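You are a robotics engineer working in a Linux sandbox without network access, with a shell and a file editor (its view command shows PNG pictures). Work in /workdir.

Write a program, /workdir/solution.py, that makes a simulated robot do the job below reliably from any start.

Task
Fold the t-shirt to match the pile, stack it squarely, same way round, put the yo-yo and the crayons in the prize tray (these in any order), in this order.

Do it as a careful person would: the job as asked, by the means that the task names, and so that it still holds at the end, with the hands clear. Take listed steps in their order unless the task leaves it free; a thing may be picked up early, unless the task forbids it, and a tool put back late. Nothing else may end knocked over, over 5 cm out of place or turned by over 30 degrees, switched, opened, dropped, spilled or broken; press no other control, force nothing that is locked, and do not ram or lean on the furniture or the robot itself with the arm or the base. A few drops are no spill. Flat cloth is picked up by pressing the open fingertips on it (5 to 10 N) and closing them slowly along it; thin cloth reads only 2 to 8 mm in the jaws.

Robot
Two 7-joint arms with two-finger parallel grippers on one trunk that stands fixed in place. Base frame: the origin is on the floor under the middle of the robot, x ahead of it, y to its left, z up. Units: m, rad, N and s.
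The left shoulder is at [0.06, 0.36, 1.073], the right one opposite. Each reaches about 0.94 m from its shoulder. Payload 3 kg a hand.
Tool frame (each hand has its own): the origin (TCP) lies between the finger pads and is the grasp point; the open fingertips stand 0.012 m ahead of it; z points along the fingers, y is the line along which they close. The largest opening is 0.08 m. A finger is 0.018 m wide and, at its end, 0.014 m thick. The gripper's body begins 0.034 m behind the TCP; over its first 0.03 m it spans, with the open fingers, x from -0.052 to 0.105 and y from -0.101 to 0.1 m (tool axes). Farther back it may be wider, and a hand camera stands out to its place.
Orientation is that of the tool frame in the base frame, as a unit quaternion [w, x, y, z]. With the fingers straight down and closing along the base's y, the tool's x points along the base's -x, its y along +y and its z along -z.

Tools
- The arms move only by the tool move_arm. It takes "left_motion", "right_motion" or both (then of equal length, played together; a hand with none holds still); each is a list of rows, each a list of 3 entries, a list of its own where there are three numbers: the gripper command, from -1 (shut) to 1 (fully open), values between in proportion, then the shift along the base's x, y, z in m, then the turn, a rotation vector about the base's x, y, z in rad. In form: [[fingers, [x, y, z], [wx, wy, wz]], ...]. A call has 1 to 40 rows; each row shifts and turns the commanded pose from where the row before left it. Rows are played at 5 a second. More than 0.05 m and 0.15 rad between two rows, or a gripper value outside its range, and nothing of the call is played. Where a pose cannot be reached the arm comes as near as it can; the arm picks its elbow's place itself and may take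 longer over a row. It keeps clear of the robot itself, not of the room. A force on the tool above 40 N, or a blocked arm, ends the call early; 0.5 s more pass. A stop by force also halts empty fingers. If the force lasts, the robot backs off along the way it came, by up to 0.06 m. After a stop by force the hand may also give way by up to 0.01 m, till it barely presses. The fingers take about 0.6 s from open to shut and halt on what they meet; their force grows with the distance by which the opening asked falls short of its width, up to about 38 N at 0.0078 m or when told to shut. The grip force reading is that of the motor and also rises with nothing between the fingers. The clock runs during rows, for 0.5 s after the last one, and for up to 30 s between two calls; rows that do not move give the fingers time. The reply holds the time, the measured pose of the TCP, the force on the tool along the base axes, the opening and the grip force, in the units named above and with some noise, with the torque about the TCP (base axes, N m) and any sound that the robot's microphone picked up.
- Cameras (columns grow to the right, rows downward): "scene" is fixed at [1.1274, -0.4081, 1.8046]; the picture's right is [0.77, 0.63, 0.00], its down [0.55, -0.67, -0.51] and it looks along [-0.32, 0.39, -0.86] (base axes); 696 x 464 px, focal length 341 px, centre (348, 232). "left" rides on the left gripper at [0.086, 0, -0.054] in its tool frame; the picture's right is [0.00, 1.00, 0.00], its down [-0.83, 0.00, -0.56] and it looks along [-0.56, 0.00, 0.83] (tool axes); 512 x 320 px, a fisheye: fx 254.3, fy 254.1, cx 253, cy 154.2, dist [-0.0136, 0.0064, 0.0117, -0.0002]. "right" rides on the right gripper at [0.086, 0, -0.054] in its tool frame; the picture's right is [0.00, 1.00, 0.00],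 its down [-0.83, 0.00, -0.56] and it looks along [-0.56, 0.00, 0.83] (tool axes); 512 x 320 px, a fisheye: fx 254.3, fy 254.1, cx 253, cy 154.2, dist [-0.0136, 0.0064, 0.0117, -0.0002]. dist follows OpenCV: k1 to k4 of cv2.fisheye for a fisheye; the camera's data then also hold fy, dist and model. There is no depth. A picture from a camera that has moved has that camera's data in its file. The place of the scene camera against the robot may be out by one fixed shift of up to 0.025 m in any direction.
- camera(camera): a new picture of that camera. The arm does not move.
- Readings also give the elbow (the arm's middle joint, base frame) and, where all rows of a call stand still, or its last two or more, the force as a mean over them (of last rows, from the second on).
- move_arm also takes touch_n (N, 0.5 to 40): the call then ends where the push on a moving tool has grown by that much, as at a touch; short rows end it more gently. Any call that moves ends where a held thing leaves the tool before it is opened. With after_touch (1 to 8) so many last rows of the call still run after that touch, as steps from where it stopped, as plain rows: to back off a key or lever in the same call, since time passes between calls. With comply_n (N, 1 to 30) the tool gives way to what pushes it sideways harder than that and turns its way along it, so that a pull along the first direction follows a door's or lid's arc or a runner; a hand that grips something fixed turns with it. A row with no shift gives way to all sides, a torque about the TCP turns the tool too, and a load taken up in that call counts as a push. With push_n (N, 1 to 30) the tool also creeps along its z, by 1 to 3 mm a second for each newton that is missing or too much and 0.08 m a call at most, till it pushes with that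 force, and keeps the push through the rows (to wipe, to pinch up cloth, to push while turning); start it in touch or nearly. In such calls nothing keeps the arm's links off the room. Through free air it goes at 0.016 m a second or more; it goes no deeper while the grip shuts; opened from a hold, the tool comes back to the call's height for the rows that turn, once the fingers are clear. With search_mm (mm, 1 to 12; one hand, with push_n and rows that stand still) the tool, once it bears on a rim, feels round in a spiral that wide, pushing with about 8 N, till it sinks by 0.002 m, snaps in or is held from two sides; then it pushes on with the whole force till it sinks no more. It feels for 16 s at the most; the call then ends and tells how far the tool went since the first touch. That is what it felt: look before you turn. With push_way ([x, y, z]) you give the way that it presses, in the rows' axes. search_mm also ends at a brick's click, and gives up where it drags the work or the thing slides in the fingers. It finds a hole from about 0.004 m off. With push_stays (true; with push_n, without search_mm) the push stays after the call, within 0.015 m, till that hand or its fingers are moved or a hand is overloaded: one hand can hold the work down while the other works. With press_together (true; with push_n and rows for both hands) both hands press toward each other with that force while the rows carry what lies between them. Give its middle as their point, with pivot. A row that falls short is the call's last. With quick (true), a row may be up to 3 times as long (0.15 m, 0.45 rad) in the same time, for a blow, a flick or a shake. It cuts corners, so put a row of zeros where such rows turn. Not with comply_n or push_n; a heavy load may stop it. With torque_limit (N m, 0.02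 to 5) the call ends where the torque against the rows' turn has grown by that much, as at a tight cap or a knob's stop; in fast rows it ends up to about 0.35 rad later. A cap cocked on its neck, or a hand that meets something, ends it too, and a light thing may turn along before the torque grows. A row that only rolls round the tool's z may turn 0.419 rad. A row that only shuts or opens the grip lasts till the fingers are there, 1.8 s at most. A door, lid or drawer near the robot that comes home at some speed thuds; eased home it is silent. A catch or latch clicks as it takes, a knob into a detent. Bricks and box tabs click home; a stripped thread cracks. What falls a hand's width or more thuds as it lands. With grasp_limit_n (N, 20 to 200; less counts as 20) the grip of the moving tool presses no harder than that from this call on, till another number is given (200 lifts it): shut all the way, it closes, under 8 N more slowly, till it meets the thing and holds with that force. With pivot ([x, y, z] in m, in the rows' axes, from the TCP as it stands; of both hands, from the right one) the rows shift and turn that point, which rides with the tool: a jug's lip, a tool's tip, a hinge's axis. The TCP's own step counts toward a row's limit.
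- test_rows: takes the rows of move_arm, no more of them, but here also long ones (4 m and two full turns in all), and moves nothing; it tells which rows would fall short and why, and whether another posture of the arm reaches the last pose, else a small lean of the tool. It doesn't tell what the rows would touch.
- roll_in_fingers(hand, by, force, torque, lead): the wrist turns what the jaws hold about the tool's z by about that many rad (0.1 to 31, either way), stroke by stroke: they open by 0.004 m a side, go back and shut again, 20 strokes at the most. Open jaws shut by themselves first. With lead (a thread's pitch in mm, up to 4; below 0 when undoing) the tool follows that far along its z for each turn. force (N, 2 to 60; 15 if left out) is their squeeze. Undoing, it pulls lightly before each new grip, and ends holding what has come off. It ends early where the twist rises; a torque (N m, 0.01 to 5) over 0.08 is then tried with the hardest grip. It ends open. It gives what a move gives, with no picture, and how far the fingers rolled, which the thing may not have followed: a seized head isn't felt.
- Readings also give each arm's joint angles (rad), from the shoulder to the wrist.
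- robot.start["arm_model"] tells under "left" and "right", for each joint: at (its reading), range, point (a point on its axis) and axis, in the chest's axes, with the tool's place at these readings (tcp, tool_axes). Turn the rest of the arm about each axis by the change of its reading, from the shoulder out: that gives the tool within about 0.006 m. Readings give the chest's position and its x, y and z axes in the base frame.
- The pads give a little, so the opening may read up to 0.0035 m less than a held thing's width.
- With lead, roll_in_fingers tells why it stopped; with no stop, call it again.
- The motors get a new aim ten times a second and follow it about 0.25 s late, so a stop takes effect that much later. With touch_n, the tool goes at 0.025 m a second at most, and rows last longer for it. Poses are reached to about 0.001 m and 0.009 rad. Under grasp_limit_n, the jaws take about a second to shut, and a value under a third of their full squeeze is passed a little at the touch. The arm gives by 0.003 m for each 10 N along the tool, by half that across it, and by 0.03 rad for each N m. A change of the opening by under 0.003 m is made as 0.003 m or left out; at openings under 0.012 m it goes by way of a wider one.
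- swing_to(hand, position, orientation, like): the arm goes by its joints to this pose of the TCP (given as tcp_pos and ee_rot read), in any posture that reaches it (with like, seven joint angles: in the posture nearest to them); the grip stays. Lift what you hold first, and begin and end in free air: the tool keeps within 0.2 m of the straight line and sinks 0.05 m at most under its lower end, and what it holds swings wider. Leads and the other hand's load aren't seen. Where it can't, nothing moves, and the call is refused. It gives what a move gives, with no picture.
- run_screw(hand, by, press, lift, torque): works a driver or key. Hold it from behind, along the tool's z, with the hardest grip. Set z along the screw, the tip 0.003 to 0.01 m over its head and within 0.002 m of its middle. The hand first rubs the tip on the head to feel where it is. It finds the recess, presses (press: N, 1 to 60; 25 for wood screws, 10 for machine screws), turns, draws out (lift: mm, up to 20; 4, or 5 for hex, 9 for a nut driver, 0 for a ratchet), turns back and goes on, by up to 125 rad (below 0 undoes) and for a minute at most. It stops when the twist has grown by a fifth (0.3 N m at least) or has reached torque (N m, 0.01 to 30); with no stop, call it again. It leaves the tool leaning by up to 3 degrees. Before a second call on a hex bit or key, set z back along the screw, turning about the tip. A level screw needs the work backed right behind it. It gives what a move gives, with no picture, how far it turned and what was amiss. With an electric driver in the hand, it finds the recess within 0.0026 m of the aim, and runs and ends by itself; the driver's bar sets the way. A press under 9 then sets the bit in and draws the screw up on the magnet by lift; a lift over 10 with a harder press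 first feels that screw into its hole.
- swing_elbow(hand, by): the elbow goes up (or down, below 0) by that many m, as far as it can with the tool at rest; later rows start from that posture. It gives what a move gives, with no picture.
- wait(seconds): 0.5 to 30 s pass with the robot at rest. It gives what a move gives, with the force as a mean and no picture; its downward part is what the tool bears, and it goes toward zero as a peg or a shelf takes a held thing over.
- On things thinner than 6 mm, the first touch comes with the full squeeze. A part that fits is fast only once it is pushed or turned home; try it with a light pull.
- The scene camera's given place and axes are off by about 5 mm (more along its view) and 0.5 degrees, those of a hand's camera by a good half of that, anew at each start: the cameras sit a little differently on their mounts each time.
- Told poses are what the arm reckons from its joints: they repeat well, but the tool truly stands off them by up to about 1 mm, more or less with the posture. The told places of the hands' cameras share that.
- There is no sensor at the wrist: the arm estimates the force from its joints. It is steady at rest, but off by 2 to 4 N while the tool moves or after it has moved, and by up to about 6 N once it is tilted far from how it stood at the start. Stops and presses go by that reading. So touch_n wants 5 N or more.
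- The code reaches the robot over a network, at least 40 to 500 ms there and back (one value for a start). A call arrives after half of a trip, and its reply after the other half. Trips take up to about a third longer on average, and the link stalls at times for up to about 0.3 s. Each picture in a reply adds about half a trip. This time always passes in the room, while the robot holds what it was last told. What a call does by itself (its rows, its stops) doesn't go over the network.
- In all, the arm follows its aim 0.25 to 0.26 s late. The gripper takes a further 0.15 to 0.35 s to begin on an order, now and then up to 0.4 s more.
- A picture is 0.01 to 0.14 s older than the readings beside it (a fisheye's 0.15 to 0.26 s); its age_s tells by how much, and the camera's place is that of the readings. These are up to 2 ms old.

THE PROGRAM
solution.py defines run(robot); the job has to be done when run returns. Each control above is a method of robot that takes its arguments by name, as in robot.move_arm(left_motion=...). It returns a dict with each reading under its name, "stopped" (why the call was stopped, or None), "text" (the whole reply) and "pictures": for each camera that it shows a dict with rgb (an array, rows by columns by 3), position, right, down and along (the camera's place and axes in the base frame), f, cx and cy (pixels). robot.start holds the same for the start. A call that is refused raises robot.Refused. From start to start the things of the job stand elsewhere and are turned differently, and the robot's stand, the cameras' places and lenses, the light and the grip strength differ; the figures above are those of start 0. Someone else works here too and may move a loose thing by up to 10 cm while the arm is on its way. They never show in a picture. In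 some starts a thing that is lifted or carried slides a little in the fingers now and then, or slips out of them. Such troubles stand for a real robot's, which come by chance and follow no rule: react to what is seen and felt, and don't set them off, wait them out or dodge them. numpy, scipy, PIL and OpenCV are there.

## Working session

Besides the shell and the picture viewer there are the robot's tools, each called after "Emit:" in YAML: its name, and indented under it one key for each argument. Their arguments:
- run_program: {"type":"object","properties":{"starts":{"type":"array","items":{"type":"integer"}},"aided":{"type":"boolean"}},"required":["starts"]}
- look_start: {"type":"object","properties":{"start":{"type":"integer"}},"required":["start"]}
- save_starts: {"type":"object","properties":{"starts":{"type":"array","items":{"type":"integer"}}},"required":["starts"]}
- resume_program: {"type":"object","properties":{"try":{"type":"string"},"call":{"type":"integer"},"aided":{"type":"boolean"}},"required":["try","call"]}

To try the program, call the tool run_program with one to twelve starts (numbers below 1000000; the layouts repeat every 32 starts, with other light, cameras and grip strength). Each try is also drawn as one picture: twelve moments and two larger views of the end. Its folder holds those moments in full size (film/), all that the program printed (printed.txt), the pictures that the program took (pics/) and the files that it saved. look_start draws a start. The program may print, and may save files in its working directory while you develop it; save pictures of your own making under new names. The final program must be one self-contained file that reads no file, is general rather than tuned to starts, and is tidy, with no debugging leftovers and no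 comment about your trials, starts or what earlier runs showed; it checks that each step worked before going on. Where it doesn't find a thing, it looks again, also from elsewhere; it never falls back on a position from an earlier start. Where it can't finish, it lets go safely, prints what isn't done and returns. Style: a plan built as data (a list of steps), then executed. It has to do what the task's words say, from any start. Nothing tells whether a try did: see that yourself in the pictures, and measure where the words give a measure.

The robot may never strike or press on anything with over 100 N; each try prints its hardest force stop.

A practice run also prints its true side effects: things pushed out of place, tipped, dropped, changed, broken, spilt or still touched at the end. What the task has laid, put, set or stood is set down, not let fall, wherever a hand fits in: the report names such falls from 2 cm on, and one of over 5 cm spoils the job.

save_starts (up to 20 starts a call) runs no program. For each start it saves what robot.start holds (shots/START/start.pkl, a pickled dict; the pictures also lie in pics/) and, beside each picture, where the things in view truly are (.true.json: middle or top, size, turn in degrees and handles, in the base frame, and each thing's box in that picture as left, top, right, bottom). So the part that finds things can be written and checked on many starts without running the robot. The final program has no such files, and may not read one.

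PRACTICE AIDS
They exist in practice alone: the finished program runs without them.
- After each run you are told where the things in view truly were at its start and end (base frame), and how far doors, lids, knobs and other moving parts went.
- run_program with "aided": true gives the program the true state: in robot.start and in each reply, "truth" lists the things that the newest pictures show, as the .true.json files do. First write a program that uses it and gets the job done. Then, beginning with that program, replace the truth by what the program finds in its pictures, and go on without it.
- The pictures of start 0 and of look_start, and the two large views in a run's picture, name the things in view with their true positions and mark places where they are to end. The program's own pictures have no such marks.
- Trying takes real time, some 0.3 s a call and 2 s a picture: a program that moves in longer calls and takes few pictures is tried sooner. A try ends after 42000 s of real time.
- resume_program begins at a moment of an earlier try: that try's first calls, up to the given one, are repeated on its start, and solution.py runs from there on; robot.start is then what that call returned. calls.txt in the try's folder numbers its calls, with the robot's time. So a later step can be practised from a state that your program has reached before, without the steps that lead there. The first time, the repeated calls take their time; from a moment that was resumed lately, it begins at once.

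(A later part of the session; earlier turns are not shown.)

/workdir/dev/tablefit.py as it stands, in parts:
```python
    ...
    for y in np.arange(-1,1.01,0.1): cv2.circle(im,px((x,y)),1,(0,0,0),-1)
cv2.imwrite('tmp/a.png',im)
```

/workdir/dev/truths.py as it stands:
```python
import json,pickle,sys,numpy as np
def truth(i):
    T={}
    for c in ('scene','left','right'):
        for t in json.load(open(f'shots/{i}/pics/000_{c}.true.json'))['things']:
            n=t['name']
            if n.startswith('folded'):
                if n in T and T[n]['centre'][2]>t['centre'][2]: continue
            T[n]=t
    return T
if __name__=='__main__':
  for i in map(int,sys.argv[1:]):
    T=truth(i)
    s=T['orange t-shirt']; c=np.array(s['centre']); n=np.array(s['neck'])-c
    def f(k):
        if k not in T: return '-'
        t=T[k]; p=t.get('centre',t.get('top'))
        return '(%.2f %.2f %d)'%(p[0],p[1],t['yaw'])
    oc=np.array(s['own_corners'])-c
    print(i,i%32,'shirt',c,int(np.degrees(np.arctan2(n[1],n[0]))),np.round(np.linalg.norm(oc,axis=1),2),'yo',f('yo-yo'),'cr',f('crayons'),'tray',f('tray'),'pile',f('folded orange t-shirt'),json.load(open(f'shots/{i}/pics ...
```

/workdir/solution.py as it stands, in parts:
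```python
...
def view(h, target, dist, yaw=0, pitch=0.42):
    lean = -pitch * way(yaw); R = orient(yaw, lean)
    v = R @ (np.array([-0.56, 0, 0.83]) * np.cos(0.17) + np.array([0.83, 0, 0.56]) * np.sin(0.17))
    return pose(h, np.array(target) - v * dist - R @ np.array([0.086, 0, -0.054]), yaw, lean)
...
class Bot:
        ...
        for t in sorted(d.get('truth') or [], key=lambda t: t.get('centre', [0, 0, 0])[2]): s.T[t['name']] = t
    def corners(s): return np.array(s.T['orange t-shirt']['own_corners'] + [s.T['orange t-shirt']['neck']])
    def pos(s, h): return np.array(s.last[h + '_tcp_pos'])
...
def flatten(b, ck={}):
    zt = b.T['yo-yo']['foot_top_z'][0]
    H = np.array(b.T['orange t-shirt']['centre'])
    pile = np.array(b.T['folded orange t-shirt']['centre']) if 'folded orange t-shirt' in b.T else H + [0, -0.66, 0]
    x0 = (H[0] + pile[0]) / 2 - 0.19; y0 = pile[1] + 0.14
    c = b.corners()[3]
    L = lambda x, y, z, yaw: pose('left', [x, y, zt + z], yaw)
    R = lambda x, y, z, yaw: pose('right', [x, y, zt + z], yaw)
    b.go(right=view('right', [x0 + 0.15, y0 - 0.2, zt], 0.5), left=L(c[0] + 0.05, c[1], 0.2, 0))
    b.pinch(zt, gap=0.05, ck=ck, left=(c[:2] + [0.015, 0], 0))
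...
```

```bash
cd /workdir && mkdir -p src && cat > src/a_head.py <<'E'
"""Fold a t-shirt like those on its pile, stack it there, then put the two toys in the prize tray."""
from dataclasses import dataclass
from itertools import product
import os, pickle, sys, time  #dbg

import cv2
import numpy as np
from scipy import ndimage
from scipy.spatial import cKDTree
from scipy.spatial.transform import Rotation
LOG = open('log.txt', 'w') if os.path.basename(os.path.dirname(os.getcwd())) == 'runs' else None  #dbg
def log(*a): print(*a, file=LOG or sys.stdout, flush=True)  #dbg
np.set_printoptions(precision=3, suppress=True, linewidth=200)  #dbg


class Trouble(Exception):
    """A step did not go as it should."""


# ---------------------------------------------------------------- plane geometry

def unit(v):
    return np.asarray(v, float) / (np.linalg.norm(v, axis=-1, keepdims=True) + 1e-12)


def length(v):
    return np.linalg.norm(v, axis=-1)


def bearing(v):
    return np.arctan2(v[..., 1], v[..., 0])


def way(angle):
    return np.stack([np.cos(angle), np.sin(angle)], -1)


def wrap(angle, period=2 * np.pi):
    return (angle + period / 2) % period - period / 2


def turned(points, angle):
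    return np.asarray(points) @ way(np.array([angle, angle + np.pi / 2]))


def at_height(xy, z):
    xy = np.asarray(xy, float)[..., :2]
    return np.concatenate([xy, np.full_like(xy[..., :1], z)], -1)


def along_edges(corners, step):
    """Evenly spaced points round a polygon."""
    pairs = zip(corners, np.roll(corners, -1, 0))
    return np.vstack([np.linspace(p, q, max(1, round(length(q - p) / step)), endpoint=False) for p, q in pairs])


def edge_directions(outline, reach=2):
    return unit(np.roll(outline, -reach, 0) - np.roll(outline, reach, 0))


@dataclass
class Box:
    """A rectangle on the table; size[0] is measured along its angle."""
    centre: np.ndarray
    size: np.ndarray
    angle: float

    @classmethod
    def around(cls, points, angle=None):
        """The tightest box round the points: at the given angle, else with its long side first."""
        if angle is None:
            _, size, degrees = cv2.minAreaRect(np.float32(points * 1000))
            angle = np.radians(degrees + 90 * (size[1] > size[0]))
        local = turned(points, -angle)
        return cls(turned((local.min(0) + local.max(0)) / 2, angle), np.ptp(local, axis=0), angle)

    def facing(self, direction):
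        """The same box, with its angle that of the side nearest to the direction."""
        quarters = round(float(wrap(direction - self.angle)) / (np.pi / 2))
        return Box(self.centre, np.roll(self.size, quarters), wrap(self.angle + quarters * np.pi / 2))

    def local(self, points):
        return turned(points - self.centre, -self.angle)

    def place(self, points):
        return self.centre + turned(points, self.angle)

    def corners(self, inset=0.0):
        return self.place(np.array([[1, 1], [-1, 1], [-1, -1], [1, -1]]) * (self.size / 2 - inset))

    def outside(self, points):
        """How far each point lies beyond the box's edges (below 0 inside)."""
        return (np.abs(self.local(points)) - self.size / 2).max(-1)


E
cat > src/b_vision.py <<'E'
# ---------------------------------------------------------------- maps of the table, seen from above

CELL = 0.0025
ORIGIN = np.array([-0.2, -1.2])
GRID = ORIGIN + CELL * np.stack(np.meshgrid(np.arange(600), np.arange(960), indexing='ij'), -1)


def sample(field, points):
    cells = np.clip(np.rint((np.asarray(points)[..., :2] - ORIGIN) / CELL), 0, np.array(field.shape) - 1).astype(int)
    return field[cells[..., 0], cells[..., 1]]


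def depth(mask):
    """The distance to the mask's edge: above 0 inside, below 0 outside."""
    inner, outer = (cv2.distanceTransform(np.uint8(m), cv2.DIST_L2, 5) for m in (mask, ~mask))
    return CELL * np.clip(inner - outer, -1000, 1000)


def opened(mask, radius):
    return depth(depth(mask) > radius) >= -radius


def blobs(mask, least_area):
    """The mask's connected parts, largest first."""
    labels, _ = ndimage.label(mask)
    areas = np.bincount(labels.ravel())[1:] * CELL ** 2
    return [labels == i + 1 for i in np.argsort(-areas) if areas[i] >= least_area]


def hull(mask):
    corners = cv2.convexHull(cv2.findNonZero(np.uint8(mask)))
    return cv2.fillConvexPoly(np.zeros(mask.shape, np.uint8), corners, 1) > 0


def outline_of(mask):
    """Points 5 mm apart round a blob, counter-clockwise."""
    contours, _ = cv2.findContours(np.uint8(mask), cv2.RETR_EXTERNAL, cv2.CHAIN_APPROX_NONE)
    points = ORIGIN + CELL * max(contours, key=len)[:, 0, ::-1]
    points = ndimage.gaussian_filter1d(points, 1.0, axis=0, mode='wrap')
    run = np.r_[0, np.cumsum(length(np.diff(points, axis=0)))]
    return np.stack([np.interp(np.arange(0, run[-1], 0.005), run, column) for column in points.T], -1)


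class Picture:
    """A hand camera's picture, taken with open jaws, as two tints: how green and how warm each pixel is."""

    def __init__(self, shot):
        self.camera = {key: value if key == 'model' else np.asarray(value, float) for key, value in shot.items()
                       if key in ('position', 'right', 'down', 'along', 'f', 'fy', 'cx', 'cy', 'dist')}
        self.position = self.camera['position']
        red, green, blue = cv2.split(np.log(cv2.GaussianBlur(np.float32(shot['rgb']), (0, 0), 0.8) + 4))
        tints = np.dstack([green - (red + blue) / 2, red - blue])
        rows, columns = np.indices(red.shape)
        across, down = np.abs(columns - shot['cx']) / shot['f'], (rows - shot['cy']) / shot['f']
        white_of_fingers = np.median(tints[(np.abs(across - 0.49) < 0.04) & (np.abs(down - 0.45) < 0.03)], 0)
        gripper = (down > 0.48) | ((down > 0.15) & (across > 0.28) & (across < 0.45 + down))
        vignette = np.hypot(across, down) > 1.0
        balanced = tints - np.clip(white_of_fingers, [-0.02, -0.15], [0.03, 0.15])
        self.tints = np.float32(np.dstack([balanced, ~gripper & ~vignette]))

    def pixels(self, points):
        c = self.camera
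        x, y, z = ((points - self.position) @ c[axis] for axis in ('right', 'down', 'along'))
        off_axis = np.hypot(x, y) + 1e-9
        angle = np.minimum(np.arctan2(off_axis, z), 1.5)
        scale = angle * np.polyval(np.r_[c['dist'][::-1], 1], angle ** 2) / off_axis
        return np.float32(c['cx'] + c['f'] * scale * x), np.float32(c['cy'] + c['fy'] * scale * y)

    def from_above(self, z, grid=GRID):
        """What the picture shows at each place of the grid, taking all of it to lie at height z."""
        green, warm, clear = cv2.split(cv2.remap(self.tints, *self.pixels(at_height(grid, z)), cv2.INTER_LINEAR))
        kinds = {'table': (green > 0.06) & (np.abs(warm) < 0.35),
                 'cloth': (warm > 0.65) & (green > -0.17),
                 'yo-yo': (warm > 0.6) & (green < -0.28),
                 'crayons': (warm < -0.4) & (green > -0.17),
                 'tray': (warm < 0.1) & (green < -0.17),
                 'seen': True}
        return {kind: mask & (clear > 0.99) for kind, mask in kinds.items()}


def height_where_views_agree(pictures, kind, heights, grid):
    """The height of a flat thing: that at which two pictures put it in the same place."""
    def mismatch(z):
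        a, b = (picture.from_above(z, grid) for picture in pictures)
        both = a['seen'] & b['seen']
        return (((a[kind] ^ b[kind]) & both).sum() + 1) / (((a[kind] | b[kind]) & both).sum() + 1)
    return min(heights, key=mismatch)


def lettering(blob, view):
    """The places of the white print inside a blob of cloth."""
    return GRID[(depth(blob) > 0.008) & view['seen'] & ~view['cloth'] & ~view['table'] & ~view['yo-yo']]


# ---------------------------------------------------------------- the shirt's pattern
# Its axes: x runs from the hem toward the collar, with the neck at 0; y is the distance from the middle line.

HALF_PATTERN = np.array([[-0.468, 0.170], [-0.193, 0.172], [-0.202, 0.212], [-0.118, 0.264],
                         [-0.044, 0.148], [-0.009, 0.066], [0.005, 0.058], [-0.008, 0.015]])
HEM, ARMPIT, CUFF, SLEEVE, SHOULDER_END, NECK_SIDE = HALF_PATTERN[:6]
PRINT_MIDDLE = np.array([-0.16, 0.0])
PATTERN = along_edges(np.vstack([HALF_PATTERN * [1, -1], HALF_PATTERN[::-1]]), 0.005)
PATTERN_EDGES = edge_directions(PATTERN)
EDGE_WEIGHT = 0.015


class Shirt:
    """The shirt as it lies: its outline, and the flat pattern laid over it where the two agree best."""

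    def __init__(self, blob, view, hidden):
        self.blob, self.middle = blob, GRID[blob].mean(0)
        self.outline = outline_of(blob)
        self.true_edge = sample(depth(hidden), self.outline) < -0.008
        self.points, self.edges = self.outline[self.true_edge], edge_directions(self.outline)[self.true_edge]
        self.tree = cKDTree(np.hstack([self.points, EDGE_WEIGHT * self.edges]))
        self.letters = lettering(blob, view)
        self.face_up = len(self.letters) * CELL ** 2 > 0.0008
        self.neck, self.angle = max((self.refined(*guess) for guess in self.guesses()), key=lambda fit: self.merit(*fit))
        self.gaps = self.matches(self.neck, self.angle)[0]

    def guesses(self):
        """Each pair of parallel bits of outline and pattern votes for a place of the neck."""
        found = []
        for angle in np.radians(np.arange(0, 360, 5)):
            seen, own = np.nonzero(self.edges @ turned(PATTERN_EDGES, angle).T > 0.98)
            necks = self.points[seen] - turned(PATTERN, angle)[own] - self.middle
            votes = ndimage.gaussian_filter(np.histogram2d(*necks.T, 100, [[-0.5, 0.5]] * 2)[0], 1.0)
            best = np.array(np.unravel_index(votes.argmax(), votes.shape))
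            found.append((votes.max(), self.middle + best * 0.01 - 0.495, angle))
        return [guess[1:] for guess in sorted(found, key=lambda guess: -guess[0])[:24]]

    def matches(self, neck, angle):
        return self.tree.query(np.hstack([neck + turned(PATTERN, angle), EDGE_WEIGHT * turned(PATTERN_EDGES, angle)]))

    def refined(self, neck, angle):
        for tolerance in (0.025, 0.02, 0.015, 0.015, 0.012, 0.012):
            gaps, nearest = self.matches(neck, angle)
            arms, normals = turned(PATTERN, angle), turned(PATTERN_EDGES, angle + np.pi / 2)
            weights = np.exp(-(gaps / tolerance) ** 2 / 2)
            errors = ((self.points[nearest] - neck - arms) * normals).sum(1)
            slopes = np.c_[normals, (turned(arms, np.pi / 2) * normals).sum(1)]
            step = np.linalg.solve(slopes.T * weights @ slopes + np.diag([1, 1, 0.05]), slopes.T @ (weights * errors))
            neck, angle = neck + step[:2], angle + step[2]
        return neck, wrap(angle)

    def merit(self, neck, angle):
        """The length of outline that agrees, less what speaks against this fit."""
        agreed = np.exp(-(self.matches(neck, angle)[0] / 0.009) ** 2 / 2).sum()
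        polygon = np.float32(PATTERN[::3])
        astray = sum(cv2.pointPolygonTest(polygon, p.tolist(), True) < -0.025 for p in turned(self.points - neck, -angle))
        misprint = length(neck + turned(PRINT_MIDDLE, angle) - self.letters.mean(0)) if self.face_up else 0
        return 0.005 * (agreed - 0.5 * astray) - 3 * max(0, misprint - 0.04)

    def place(self, points):
        return self.neck + turned(points, self.angle)

    def lies_flat_at(self, point, reach=0.06):
        return np.mean(self.gaps[length(PATTERN - point) < reach] < 0.018) > 0.8


E
cat > dev/build.py <<'E'
import glob,sys,re
# build.py [final] [extra files...]
args=sys.argv[1:]; final='final' in args; extra=[a for a in args if a.endswith('.py')]
src=''.join(open(f).read() for f in sorted(glob.glob('src/*.py'))+extra)
if final:
    src=''.join(l for l in src.splitlines(True) if not l.rstrip().endswith('#dbg'))
open('dev/lib.py' if 'lib' in args else 'solution.py','w').write(src.rstrip()+'\n')
E
cat > dev/t_fit.py <<'E'
import sys,glob,pickle,time
sys.path.insert(0,'dev')
from lib import *
def rgb_above(shot,pic,z):
    return cv2.remap(np.ascontiguousarray(shot['rgb'][...,::-1]),*pic.pixels(at_height(GRID,z)),cv2.INTER_LINEAR)
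px=lambda p:tuple(np.rint((p-ORIGIN)/CELL).astype(int)[::-1].tolist())
ims=[];res=[]
for f in sys.argv[1:]:
    shot=pickle.load(open(f,'rb')); T={t['name']:t for t in shot['truth']}
    if 'orange t-shirt' not in T: continue
    zt=[t['foot_top_z'][0] for n,t in T.items() if n in('yo-yo','crayons','prize tray')][0]
    t0=time.time()
    pic=Picture(shot); v=pic.from_above(zt+0.004)
    B=min(blobs(v['cloth'],0.01),key=lambda b:length(GRID[b].mean(0)-T['orange t-shirt']['centre'][:2]))
    B=ndimage.binary_fill_holes(B)
    s=Shirt(B,v,~v['seen'])
    im=rgb_above(shot,pic,zt)
    for p in s.points: cv2.circle(im,px(p),0,(0,0,0),-1)
    for p,g in zip(s.place(PATTERN),s.gaps): cv2.circle(im,px(p),1,(255,0,0) if g<0.018 else (0,0,255),-1)
    for k in (HEM,SLEEVE,(SHOULDER_END+NECK_SIDE)/2):
        for sg in (1,-1):
            if s.lies_flat_at(k*[1,sg]): cv2.circle(im,px(s.place(k*[1,sg])),5,(255,255,255),1)
    c=px(s.middle); im=cv2.getRectSubPix(im,(300,260),(float(c[0]),float(c[1])))[::-1,::-1].copy()
    cv2.putText(im,'%s %.2f %s'%(f[5:16],s.merit(s.neck,s.angle),s.face_up),(2,12),0,0.45,(0,255,255),1); ims.append(im)
    if s.face_up: print(f,turned(s.letters.mean(0)-s.neck,-s.angle),len(s.letters)*CELL**2,round(time.time()-t0,2))
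    res.append(turned(s.points-s.neck,-s.angle))
while len(ims)%5: ims.append(np.zeros_like(ims[0]))
cv2.imwrite('tmp/a.png',np.vstack([np.hstack(ims[i:i+5]) for i in range(0,len(ims),5)]))
E
python3 dev/build.py lib && python3 dev/t_fit.py runs/0{09,10}*/p*_{diag,flat}_right.pkl runs/010_start{17,19,24,32}/p*cone_right.pkl
```

```text
runs/010_start19/p002_diag_right.pkl [-0.12  -0.067] 0.00885 0.19
runs/010_start24/p002_diag_right.pkl [-0.156  0.004] 0.00840625 0.21
runs/010_start25/p002_diag_right.pkl [-0.154  0.002] 0.008375 0.21
runs/010_start50/p002_diag_right.pkl [-0.158  0.003] 0.00829375 0.19
runs/010_start56/p002_diag_right.pkl [-0.16   0.002] 0.008462500000000001 0.18
runs/010_start17/p001_cone_right.pkl [-0.203  0.1  ] 0.0090375 0.19
runs/010_start32/p001_cone_right.pkl [-0.232  0.066] 0.0083125 0.18
```

View /workdir/tmp/a.png

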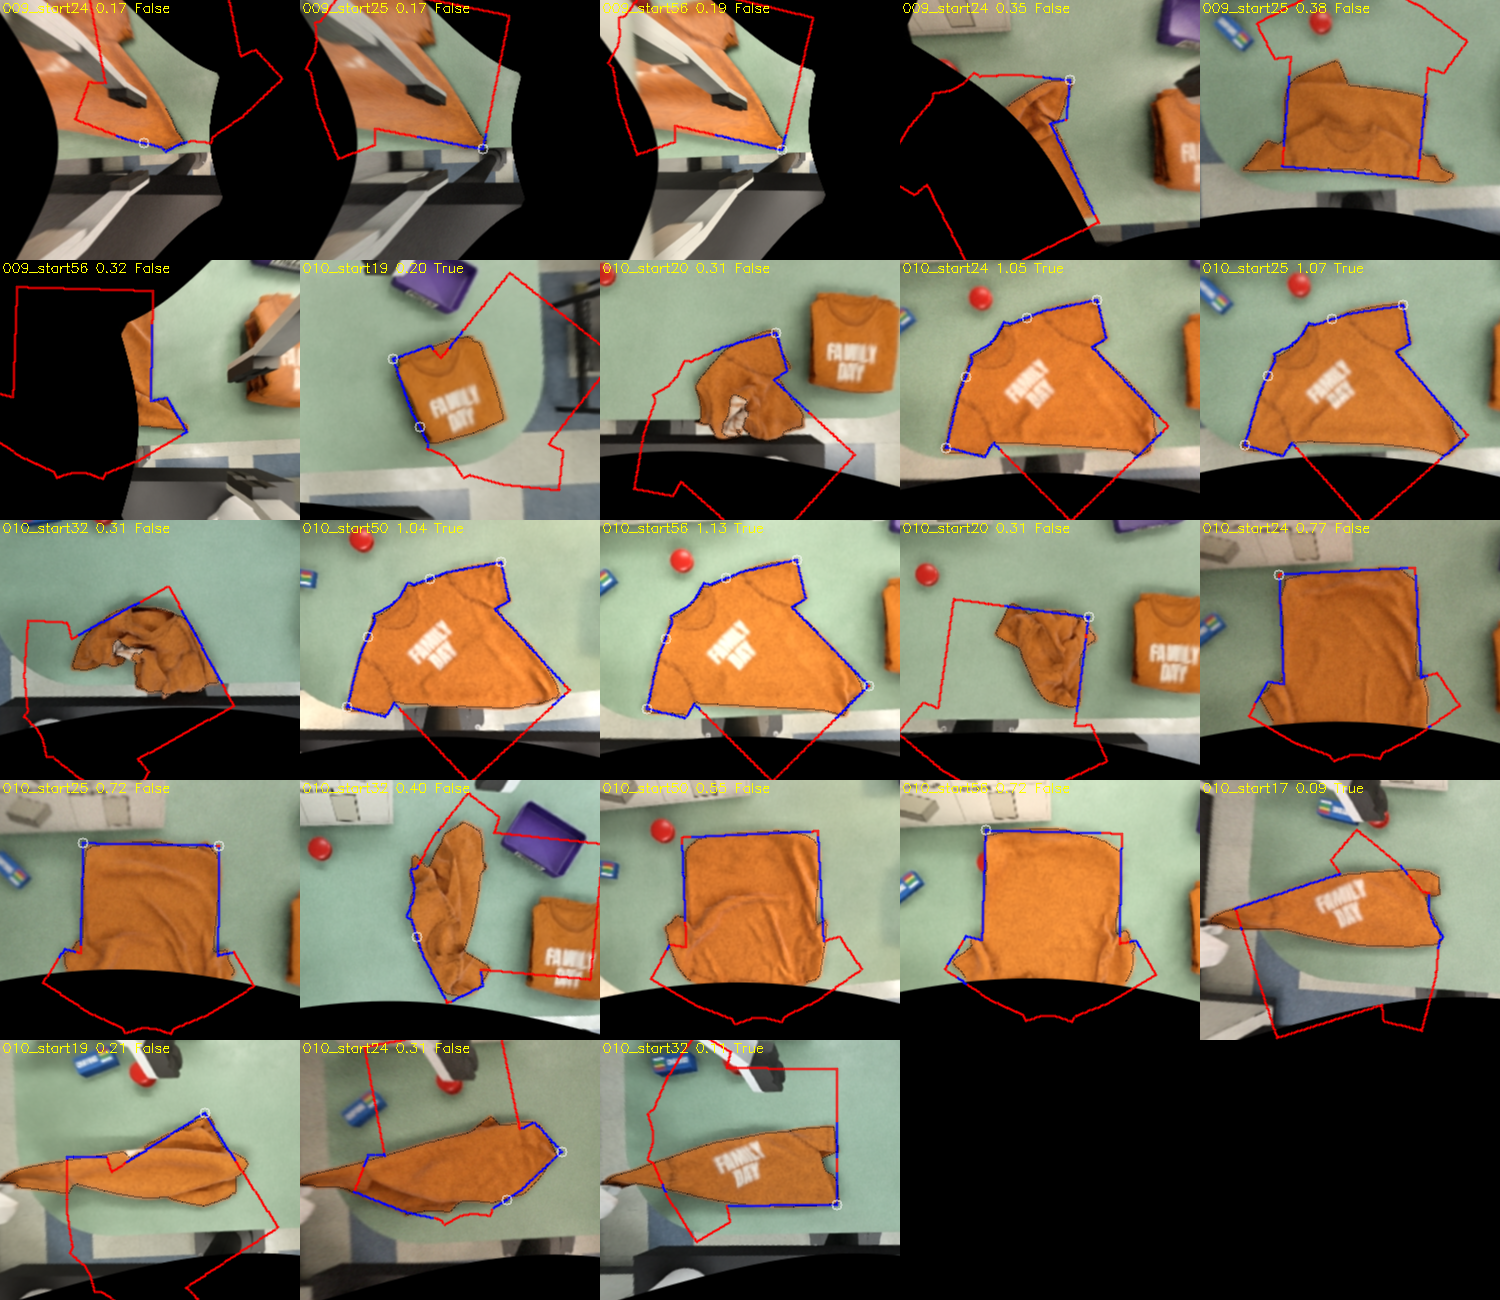

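```bash
cd /workdir && cat > src/c_arms.py <<'E'
# ---------------------------------------------------------------- the arms
# A pose is [x, y, z, yaw, lean x, lean y]. At yaw 0 the jaws close along y and the camera is on the robot's side;
# the lean is how far, and which way, the fingers point away from straight down.

SIDE = {'left': 1, 'right': -1}
OTHER = {'left': 'right', 'right': 'left'}
SHOULDER = {hand: np.array([0.06, 0.36 * side, 1.073]) for hand, side in SIDE.items()}
WRIST_BACK, WRIST_ASIDE = 0.207, 0.088
EASY_STRETCH, SAFE_STRETCH = (0.26, 0.695), (0.24, 0.715)
UPRIGHT_REACH, LEANING_REACH = (0.31, 0.78), (0.26, 0.85)
YAW_MIDDLE, YAW_PLAY = -0.785, 2.65
FINGERTIP, WIDE_OPEN = 0.012, 0.08
CAMERA_PLACE, CAMERA_SIGHT = np.array([0.086, 0, -0.054]), unit([-0.41, 0, 0.91])
GRIPPER_BALLS = np.array([[0, 0.065, -0.065], [0, -0.065, -0.065], [0.07, 0, -0.065], [0, 0, -0.14], [0, 0, -0.22]])
BALL_RADIUS = 0.05
ROW_TIME = 0.2


def tool_axes(pose):
    turn = Rotation.from_rotvec([pose[5], -pose[4], 0]) * Rotation.from_rotvec([0, 0, pose[3]])
    return turn.as_matrix() * [-1, 1, -1]


def overstretch(hand, position, leans, limits=EASY_STRETCH):
    """How much too near to the shoulder, or too far from it, the wrist would be."""
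    tilt = length(leans)[..., None]
    fingers = np.concatenate([leans * np.sinc(tilt / np.pi), -np.cos(tilt)], -1)
    arm = position - WRIST_BACK * fingers - SHOULDER[hand]
    stretch = np.hypot((arm * fingers).sum(-1), length(np.cross(arm, fingers)) - WRIST_ASIDE)
    return np.maximum(np.maximum(limits[0] - stretch, stretch - limits[1]), 0)


def pose_at(hand, position, yaw, lean=(0, 0), level=False, limits=EASY_STRETCH):
    """A pose with as little added lean as the reach asks for. A level one keeps both fingertips equally high."""
    position = np.asarray(position, float)
    direction = way(yaw) if level else unit((position - SHOULDER[hand])[:2])
    added = np.linspace(-1.2, 1.2, 241)
    leans = lean + added[:, None] * direction
    allowed = (length(leans) <= max(0.8, length(lean))) & ((leans @ direction <= 0.43) | (not level))
    cost = overstretch(hand, position, leans, limits) + 1e-3 * np.abs(added) + ~allowed
    return np.r_[position, yaw, leans[cost.argmin()]]


def reach_to_spare(hand, points, reach=LEANING_REACH):
    radius = length(np.asarray(points)[..., :2] - SHOULDER[hand][:2])
    return np.minimum(radius - reach[0], reach[1] - radius)


def middle_yaw(hand, position):
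    return bearing(position[:2] - SHOULDER[hand][:2]) + SIDE[hand] * YAW_MIDDLE


def yaws_for(hand, position, closing):
    """The yaws within the wrist's range at which the jaws close along the given line."""
    middle = middle_yaw(hand, position)
    offsets = wrap(bearing(closing) + np.array([np.pi, -np.pi]) / 2 - middle)
    return middle + offsets[np.abs(offsets) < YAW_PLAY]


def gripper_balls(pose):
    return pose[:3] + GRIPPER_BALLS @ tool_axes(pose).T


def viewing_pose(hand, target, distance):
    """The hand's camera looks at the target, from straight above where the arm reaches that far."""
    for pitch in np.arange(0.42, -0.6, -0.05):
        yaw = 0.0 if pitch > 0.4 else bearing(target - SHOULDER[hand])
        lean = -pitch * way(yaw)
        position = target - tool_axes(np.r_[target, yaw, lean]) @ (CAMERA_PLACE + distance * CAMERA_SIGHT)
        if not overstretch(hand, position, lean):
            break
    return pose_at(hand, position, yaw, lean)


def shifted(hand, pose, by):
    return pose_at(hand, pose[:3] + by, pose[3], pose[4:])


class Arms:
    def __init__(self, robot):
        self.robot, self.reading = robot, robot.start
        self.gap = {hand: self.width(hand) for hand in SIDE}
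        self.gap = {h: 0. if robot.start[h + '_grasp_force'] > 3 else self.gap[h] for h in SIDE}; self.calls = self.shots = 0; self.t0 = time.time(); self.truth = {}  #dbg

    def width(self, hand):
        return self.reading[hand + '_gripper_width']

    def pose(self, hand):
        position = np.array(self.reading[hand + '_tcp_pos'])
        axes = Rotation.from_quat(np.roll(self.reading[hand + '_ee_rot'], -1)).as_matrix()
        lean = axes[:2, 2] / np.sinc(np.arccos(np.clip(-axes[2, 2], -1, 1)) / np.pi)
        yaw = bearing(-Rotation.from_rotvec([-lean[1], lean[0], 0]).apply(axes[:, 0]))
        middle = middle_yaw(hand, position)
        return np.r_[position, middle + wrap(yaw - middle), lean]

    def rows(self, hand, poses):
        axes = [tool_axes(pose) for pose in poses]
        fingers = float(np.clip(2 * self.gap[hand] / WIDE_OPEN - 1, -1, 1))
        return [[fingers, (poses[i + 1] - poses[i])[:3].tolist(),
                 Rotation.from_matrix(axes[i + 1] @ axes[i].T).as_rotvec().tolist()] for i in range(len(poses) - 1)]

    def play(self, rows, **options):
        """Returns why the rows were cut short, if they were."""
        for first in range(0, max(map(len, rows.values())), 40):
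            motions = {hand + '_motion': own[first:first + 40] for hand, own in rows.items()}
            self.reading = self.robot.move_arm(**motions, **options)
            d = self.reading; self.calls += 1; log('%3d %-10s t=%.1f r=%.0f' % (self.calls, sys._getframe(2).f_code.co_name[:10], d['clock'], time.time() - self.t0), *['%s %s F%s w%.1f g%.0f' % (h[0], self.pose(h), d[h + '_contact_force'], d[h + '_gripper_width'] * 1e3, d[h + '_grasp_force']) for h in rows], (d['stopped'] or '')[:70], [l[:260] for l in d['text'].split('\n') if 'reach' in l or 'sound' in l or 'short' in l] or '')  #dbg
            if self.reading['stopped'] or 'out of reach' in self.reading['text']:
                return self.reading['stopped'] or 'out of reach'
        return None

    def move(self, paths, speed=0.22, ease=1, **options):
        """The hands go together through their poses. Ease is the number of rows over which the speed changes."""
        paths = {hand: np.atleast_2d(path) for hand, path in paths.items()}
        count = max(map(len, paths.values()))
        stops = np.stack([np.vstack([self.pose(hand), path] + [path[-1]] * (count - len(path)))
                          for hand, path in paths.items()], 1)
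        track = [stops[:1]] * ease
        for start, end in zip(stops, stops[1:]):
            step = end - start
            seconds = max(length(step[:, :3]).max() / speed, length(step[:, 3:] * [1, 1.2, 1.2]).max() / 0.65, ROW_TIME)
            track.append(np.linspace(start, end, int(np.ceil(seconds / ROW_TIME)) + 1)[1:])
        track = np.concatenate(track + [stops[-1:]] * (ease - 1))
        track = np.array([track[i:i + ease].mean(0) for i in range(len(track) - ease + 1)])
        track = np.array([[pose_at(hand, pose[:3], pose[3], pose[4:], limits=SAFE_STRETCH)
                           for hand, pose in zip(paths, poses)] for poses in track])
        parts = np.ceil(length(np.diff(track, axis=0)[..., 3:] * [1, 1.2, 1.2]).max(1) / 0.135 + 1e-9).astype(int)
        track = np.concatenate([track[:1]] + [np.linspace(*ends, n + 1)[1:] for *ends, n in zip(track, track[1:], parts)])
        stopped = self.play({hand: self.rows(hand, track[:, i]) for i, hand in enumerate(paths)}, **options)
        if 'touch_n' not in options and any(length((self.pose(h) - path[-1])[:3]) > 0.015 for h, path in paths.items()):
            raise Trouble(f'a move ended early ({stopped})')
        return stopped

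    def jaws(self, hands, gap, **options):
        self.gap.update(dict.fromkeys(hands, gap))
        self.play({hand: self.rows(hand, [self.pose(hand)] * 2) for hand in hands}, **options)

    def touch_down(self, hand, distance, force=6):
        return self.move({hand: self.pose(hand) - [0, 0, distance, 0, 0, 0]}, speed=0.02, touch_n=force)

    def travel(self, goals, safe_z):
        """Through free air: up to the safe height, across, and down."""
        def clear(hand, pose):
            return shifted(hand, pose, [0, 0, max(0, safe_z - pose[2])])
        self.move({hand: [clear(hand, self.pose(hand)), clear(hand, goal), goal] for hand, goal in goals.items()}, ease=2)

    def picture(self, hand):
        self.jaws([hand], WIDE_OPEN)
        reply = self.robot.camera(camera=hand)
        self.calls += 1; self.shots += 1; p = reply['pictures'][hand]; name = 'p%03d_%s' % (self.shots, hand); pickle.dump(dict(p, truth=reply.get('truth')), open(name + '.pkl', 'wb')); cv2.imwrite(name + '.png', p['rgb'][..., ::-1]); log('%3d' % self.calls, name, *[{k: v for k, v in t.items() if k not in ('name', 'box', 'corners')} for t in reply.get('truth') or [] if t['name'] == 'orange t-shirt'])  #dbg
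        return Picture(reply['pictures'][hand])


E
sed -i "s/self.camera = {key: value if key == 'model' else np.asarray(value, float) for key, value in shot.items()/self.rgb = shot['rgb']  #dbg\n        self.camera = {key: np.asarray(value, float) for key, value in shot.items()/" src/b_vision.py
grep -n "text" runs/010_start24/log.txt | head -3; head -c 1500 runs/010_start24/calls.txt; python3 - <<'E'
import pickle
d=pickle.load(open('shots/24/start.pkl','rb')); print(d['text'][:1500]); print(d.keys())
E
```

```text
1 2.5 s move_arm
2 4.2 s move_arm
3 5.9 s move_arm
4 7.7 s move_arm
5 15.2 s move_arm
6 18.6 s move_arm
7 18.8 s camera
8 22.1 s move_arm
9 23.8 s move_arm
10 26.6 s move_arm
11 32.5 s move_arm
12 34.2 s move_arm
13 38.0 s move_arm
14 38.2 s camera
15 43.1 s move_arm
16 44.9 s move_arm
17 46.7 s move_arm
18 52.5 s move_arm
19 52.8 s camera
20 53.2 s camera
21 59.7 s move_arm
22 61.1 s move_arm
23 65.0 s move_arm
24 65.2 s camera
25 68.6 s move_arm
26 70.4 s move_arm
27 72.4 s move_arm
28 74.7 s move_arm
29 75.0 s camera
30 76.7 s move_arm
31 79.9 s move_arm
32 81.6 s move_arm
33 81.9 s camera
34 85.0 s move_arm
35 86.7 s move_arm
36 88.7 s move_arm
37 91.0 s move_arm
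38 91.3 s camera
39 92.8 s move_arm
40 95.8 s move_arm
41 97.6 s move_arm
42 97.8 s camera
43 101.3 s move_arm
44 104.0 s move_arm
45 105.8 s move_arm
46 108.0 s move_arm
47 111.2 s move_arm
48 111.4 s camera
49 113.1 s move_arm
50 116.2 s move_arm
51 118.0 s move_arm
52 118.2 s camera
53 121.5 s move_arm
54 122.8 s move_arm
55 124.4 s move_arm
56 126.8 s move_arm
57 127.0 s camera
58 128.3 s move_arm
59 131.3 s move_arm
60 133.0 s move_arm
61 133.3 s camera
62 136.0 s move_arm
clock: 0.0
left_tcp_pos: [0.5413, 0.3043, 1.0066]
left_ee_rot: [-0.001, 0.002, 1.0, 0.001]
left_contact_force: [0.0, 0.0, 0.0]
left_torque: [0.0, 0.0, 0.0]
left_gripper_width: 0.08
left_grasp_force: 0.2
left_joint angles: [0.077, -0.105, 0.038, 2.37, 0.003, 0.88, 0.108]
left_elbow: [0.1082, 0.3531, 1.396]
right_tcp_pos: [0.6275, -0.1784, 1.0192]
right_ee_rot: [-0.001, -0.001, 1.0, 0.0]
right_contact_force: [0.0, 0.0, 0.0]
right_torque: [0.0, 0.0, 0.0]
right_gripper_width: 0.08
right_grasp_force: 0.1
right_joint angles: [0.216, 0.194, 0.098, 1.957, -0.021, 0.993, 0.323]
right_elbow: [0.1959, -0.3221, 1.3666]
chest position: [0.0001, -0.0, 1.0731]
chest axes: [[1.0, 0.0, 0.0], [0.0, 1.0, 0.0], [0.0, 0.0, 1.0]]
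dict_keys(['stopped', 'text', 'clock', 'left_tcp_pos', 'left_ee_rot', 'left_contact_force', 'left_torque', 'left_gripper_width', 'left_grasp_force', 'left_joint angles', 'left_elbow', 'right_tcp_pos', 'right_ee_rot', 'right_contact_force', 'right_torque', 'right_gripper_width', 'right_grasp_force', 'right_joint angles', 'right_elbow', 'chest position', 'chest axes', 'pictures', 'arm_model'])
```

```bash
cd /workdir && python3 - <<'E'
import sys,os,numpy as np
sys.path.insert(0,'dev')
from truths import truth
w=lambda a:np.array([np.cos(np.radians(a)),np.sin(np.radians(a))])
for L in range(32):
  for i in (L,L+32,L+64):
    T=truth(i)
    if not all(k in T for k in('pizza box leaflet','yo-yo','crayons','prize tray','folded orange t-shirt')): continue
    l=T['pizza box leaflet']; u=w(l['yaw']+90); v=w(l['yaw']+180); o=np.array(l['centre'][:2])-u*l['size'][1]/2
    f=lambda k:'(%5.2f %5.2f %4d)'%((np.array(T[k]['centre'][:2])-o)@u,(np.array(T[k]['centre'][:2])-o)@v,T[k].get('yaw',0)-l['yaw'])
    print(i,l['yaw'],'yo',f('yo-yo'),'cr',f('crayons'),'tray',f('prize tray'),'pile',f('folded orange t-shirt'),'heap',f('orange t-shirt')[:12]); break
E
```

```text
36 -92.0 yo (-0.11 -0.06   -8) cr (-0.09  0.16    4) tray (-0.06 -0.61  -11) pile (-0.30 -0.66    4) heap (-0.25  0.08
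12 -96.0 yo (-0.08 -0.07  219) cr (-0.09  0.14    6) tray ( 0.01 -0.59  -36) pile (-0.30 -0.63   -7) heap (-0.28  0.05
49 -94.0 yo (-0.08 -0.05   88) cr (-0.08  0.05  170) tray (-0.03 -0.62    1) pile (-0.30 -0.70   -1) heap (-0.28  0.06
24 -87.0 yo (-0.10 -0.05   -5) cr (-0.15  0.16   35) tray (-0.01 -0.66  -13) pile (-0.29 -0.63   -3) heap (-0.30  0.05
90 -93.0 yo (-0.06 -0.04   97) cr (-0.15  0.18   97) tray (-0.01 -0.61  -37) pile (-0.32 -0.61    6) heap (-0.30  0.05
30 -93.0 yo (-0.13 -0.07   97) cr (-0.12  0.17   -4) tray (-0.03 -0.68  -19) pile (-0.31 -0.68   -4) heap (-0.28  0.05
```

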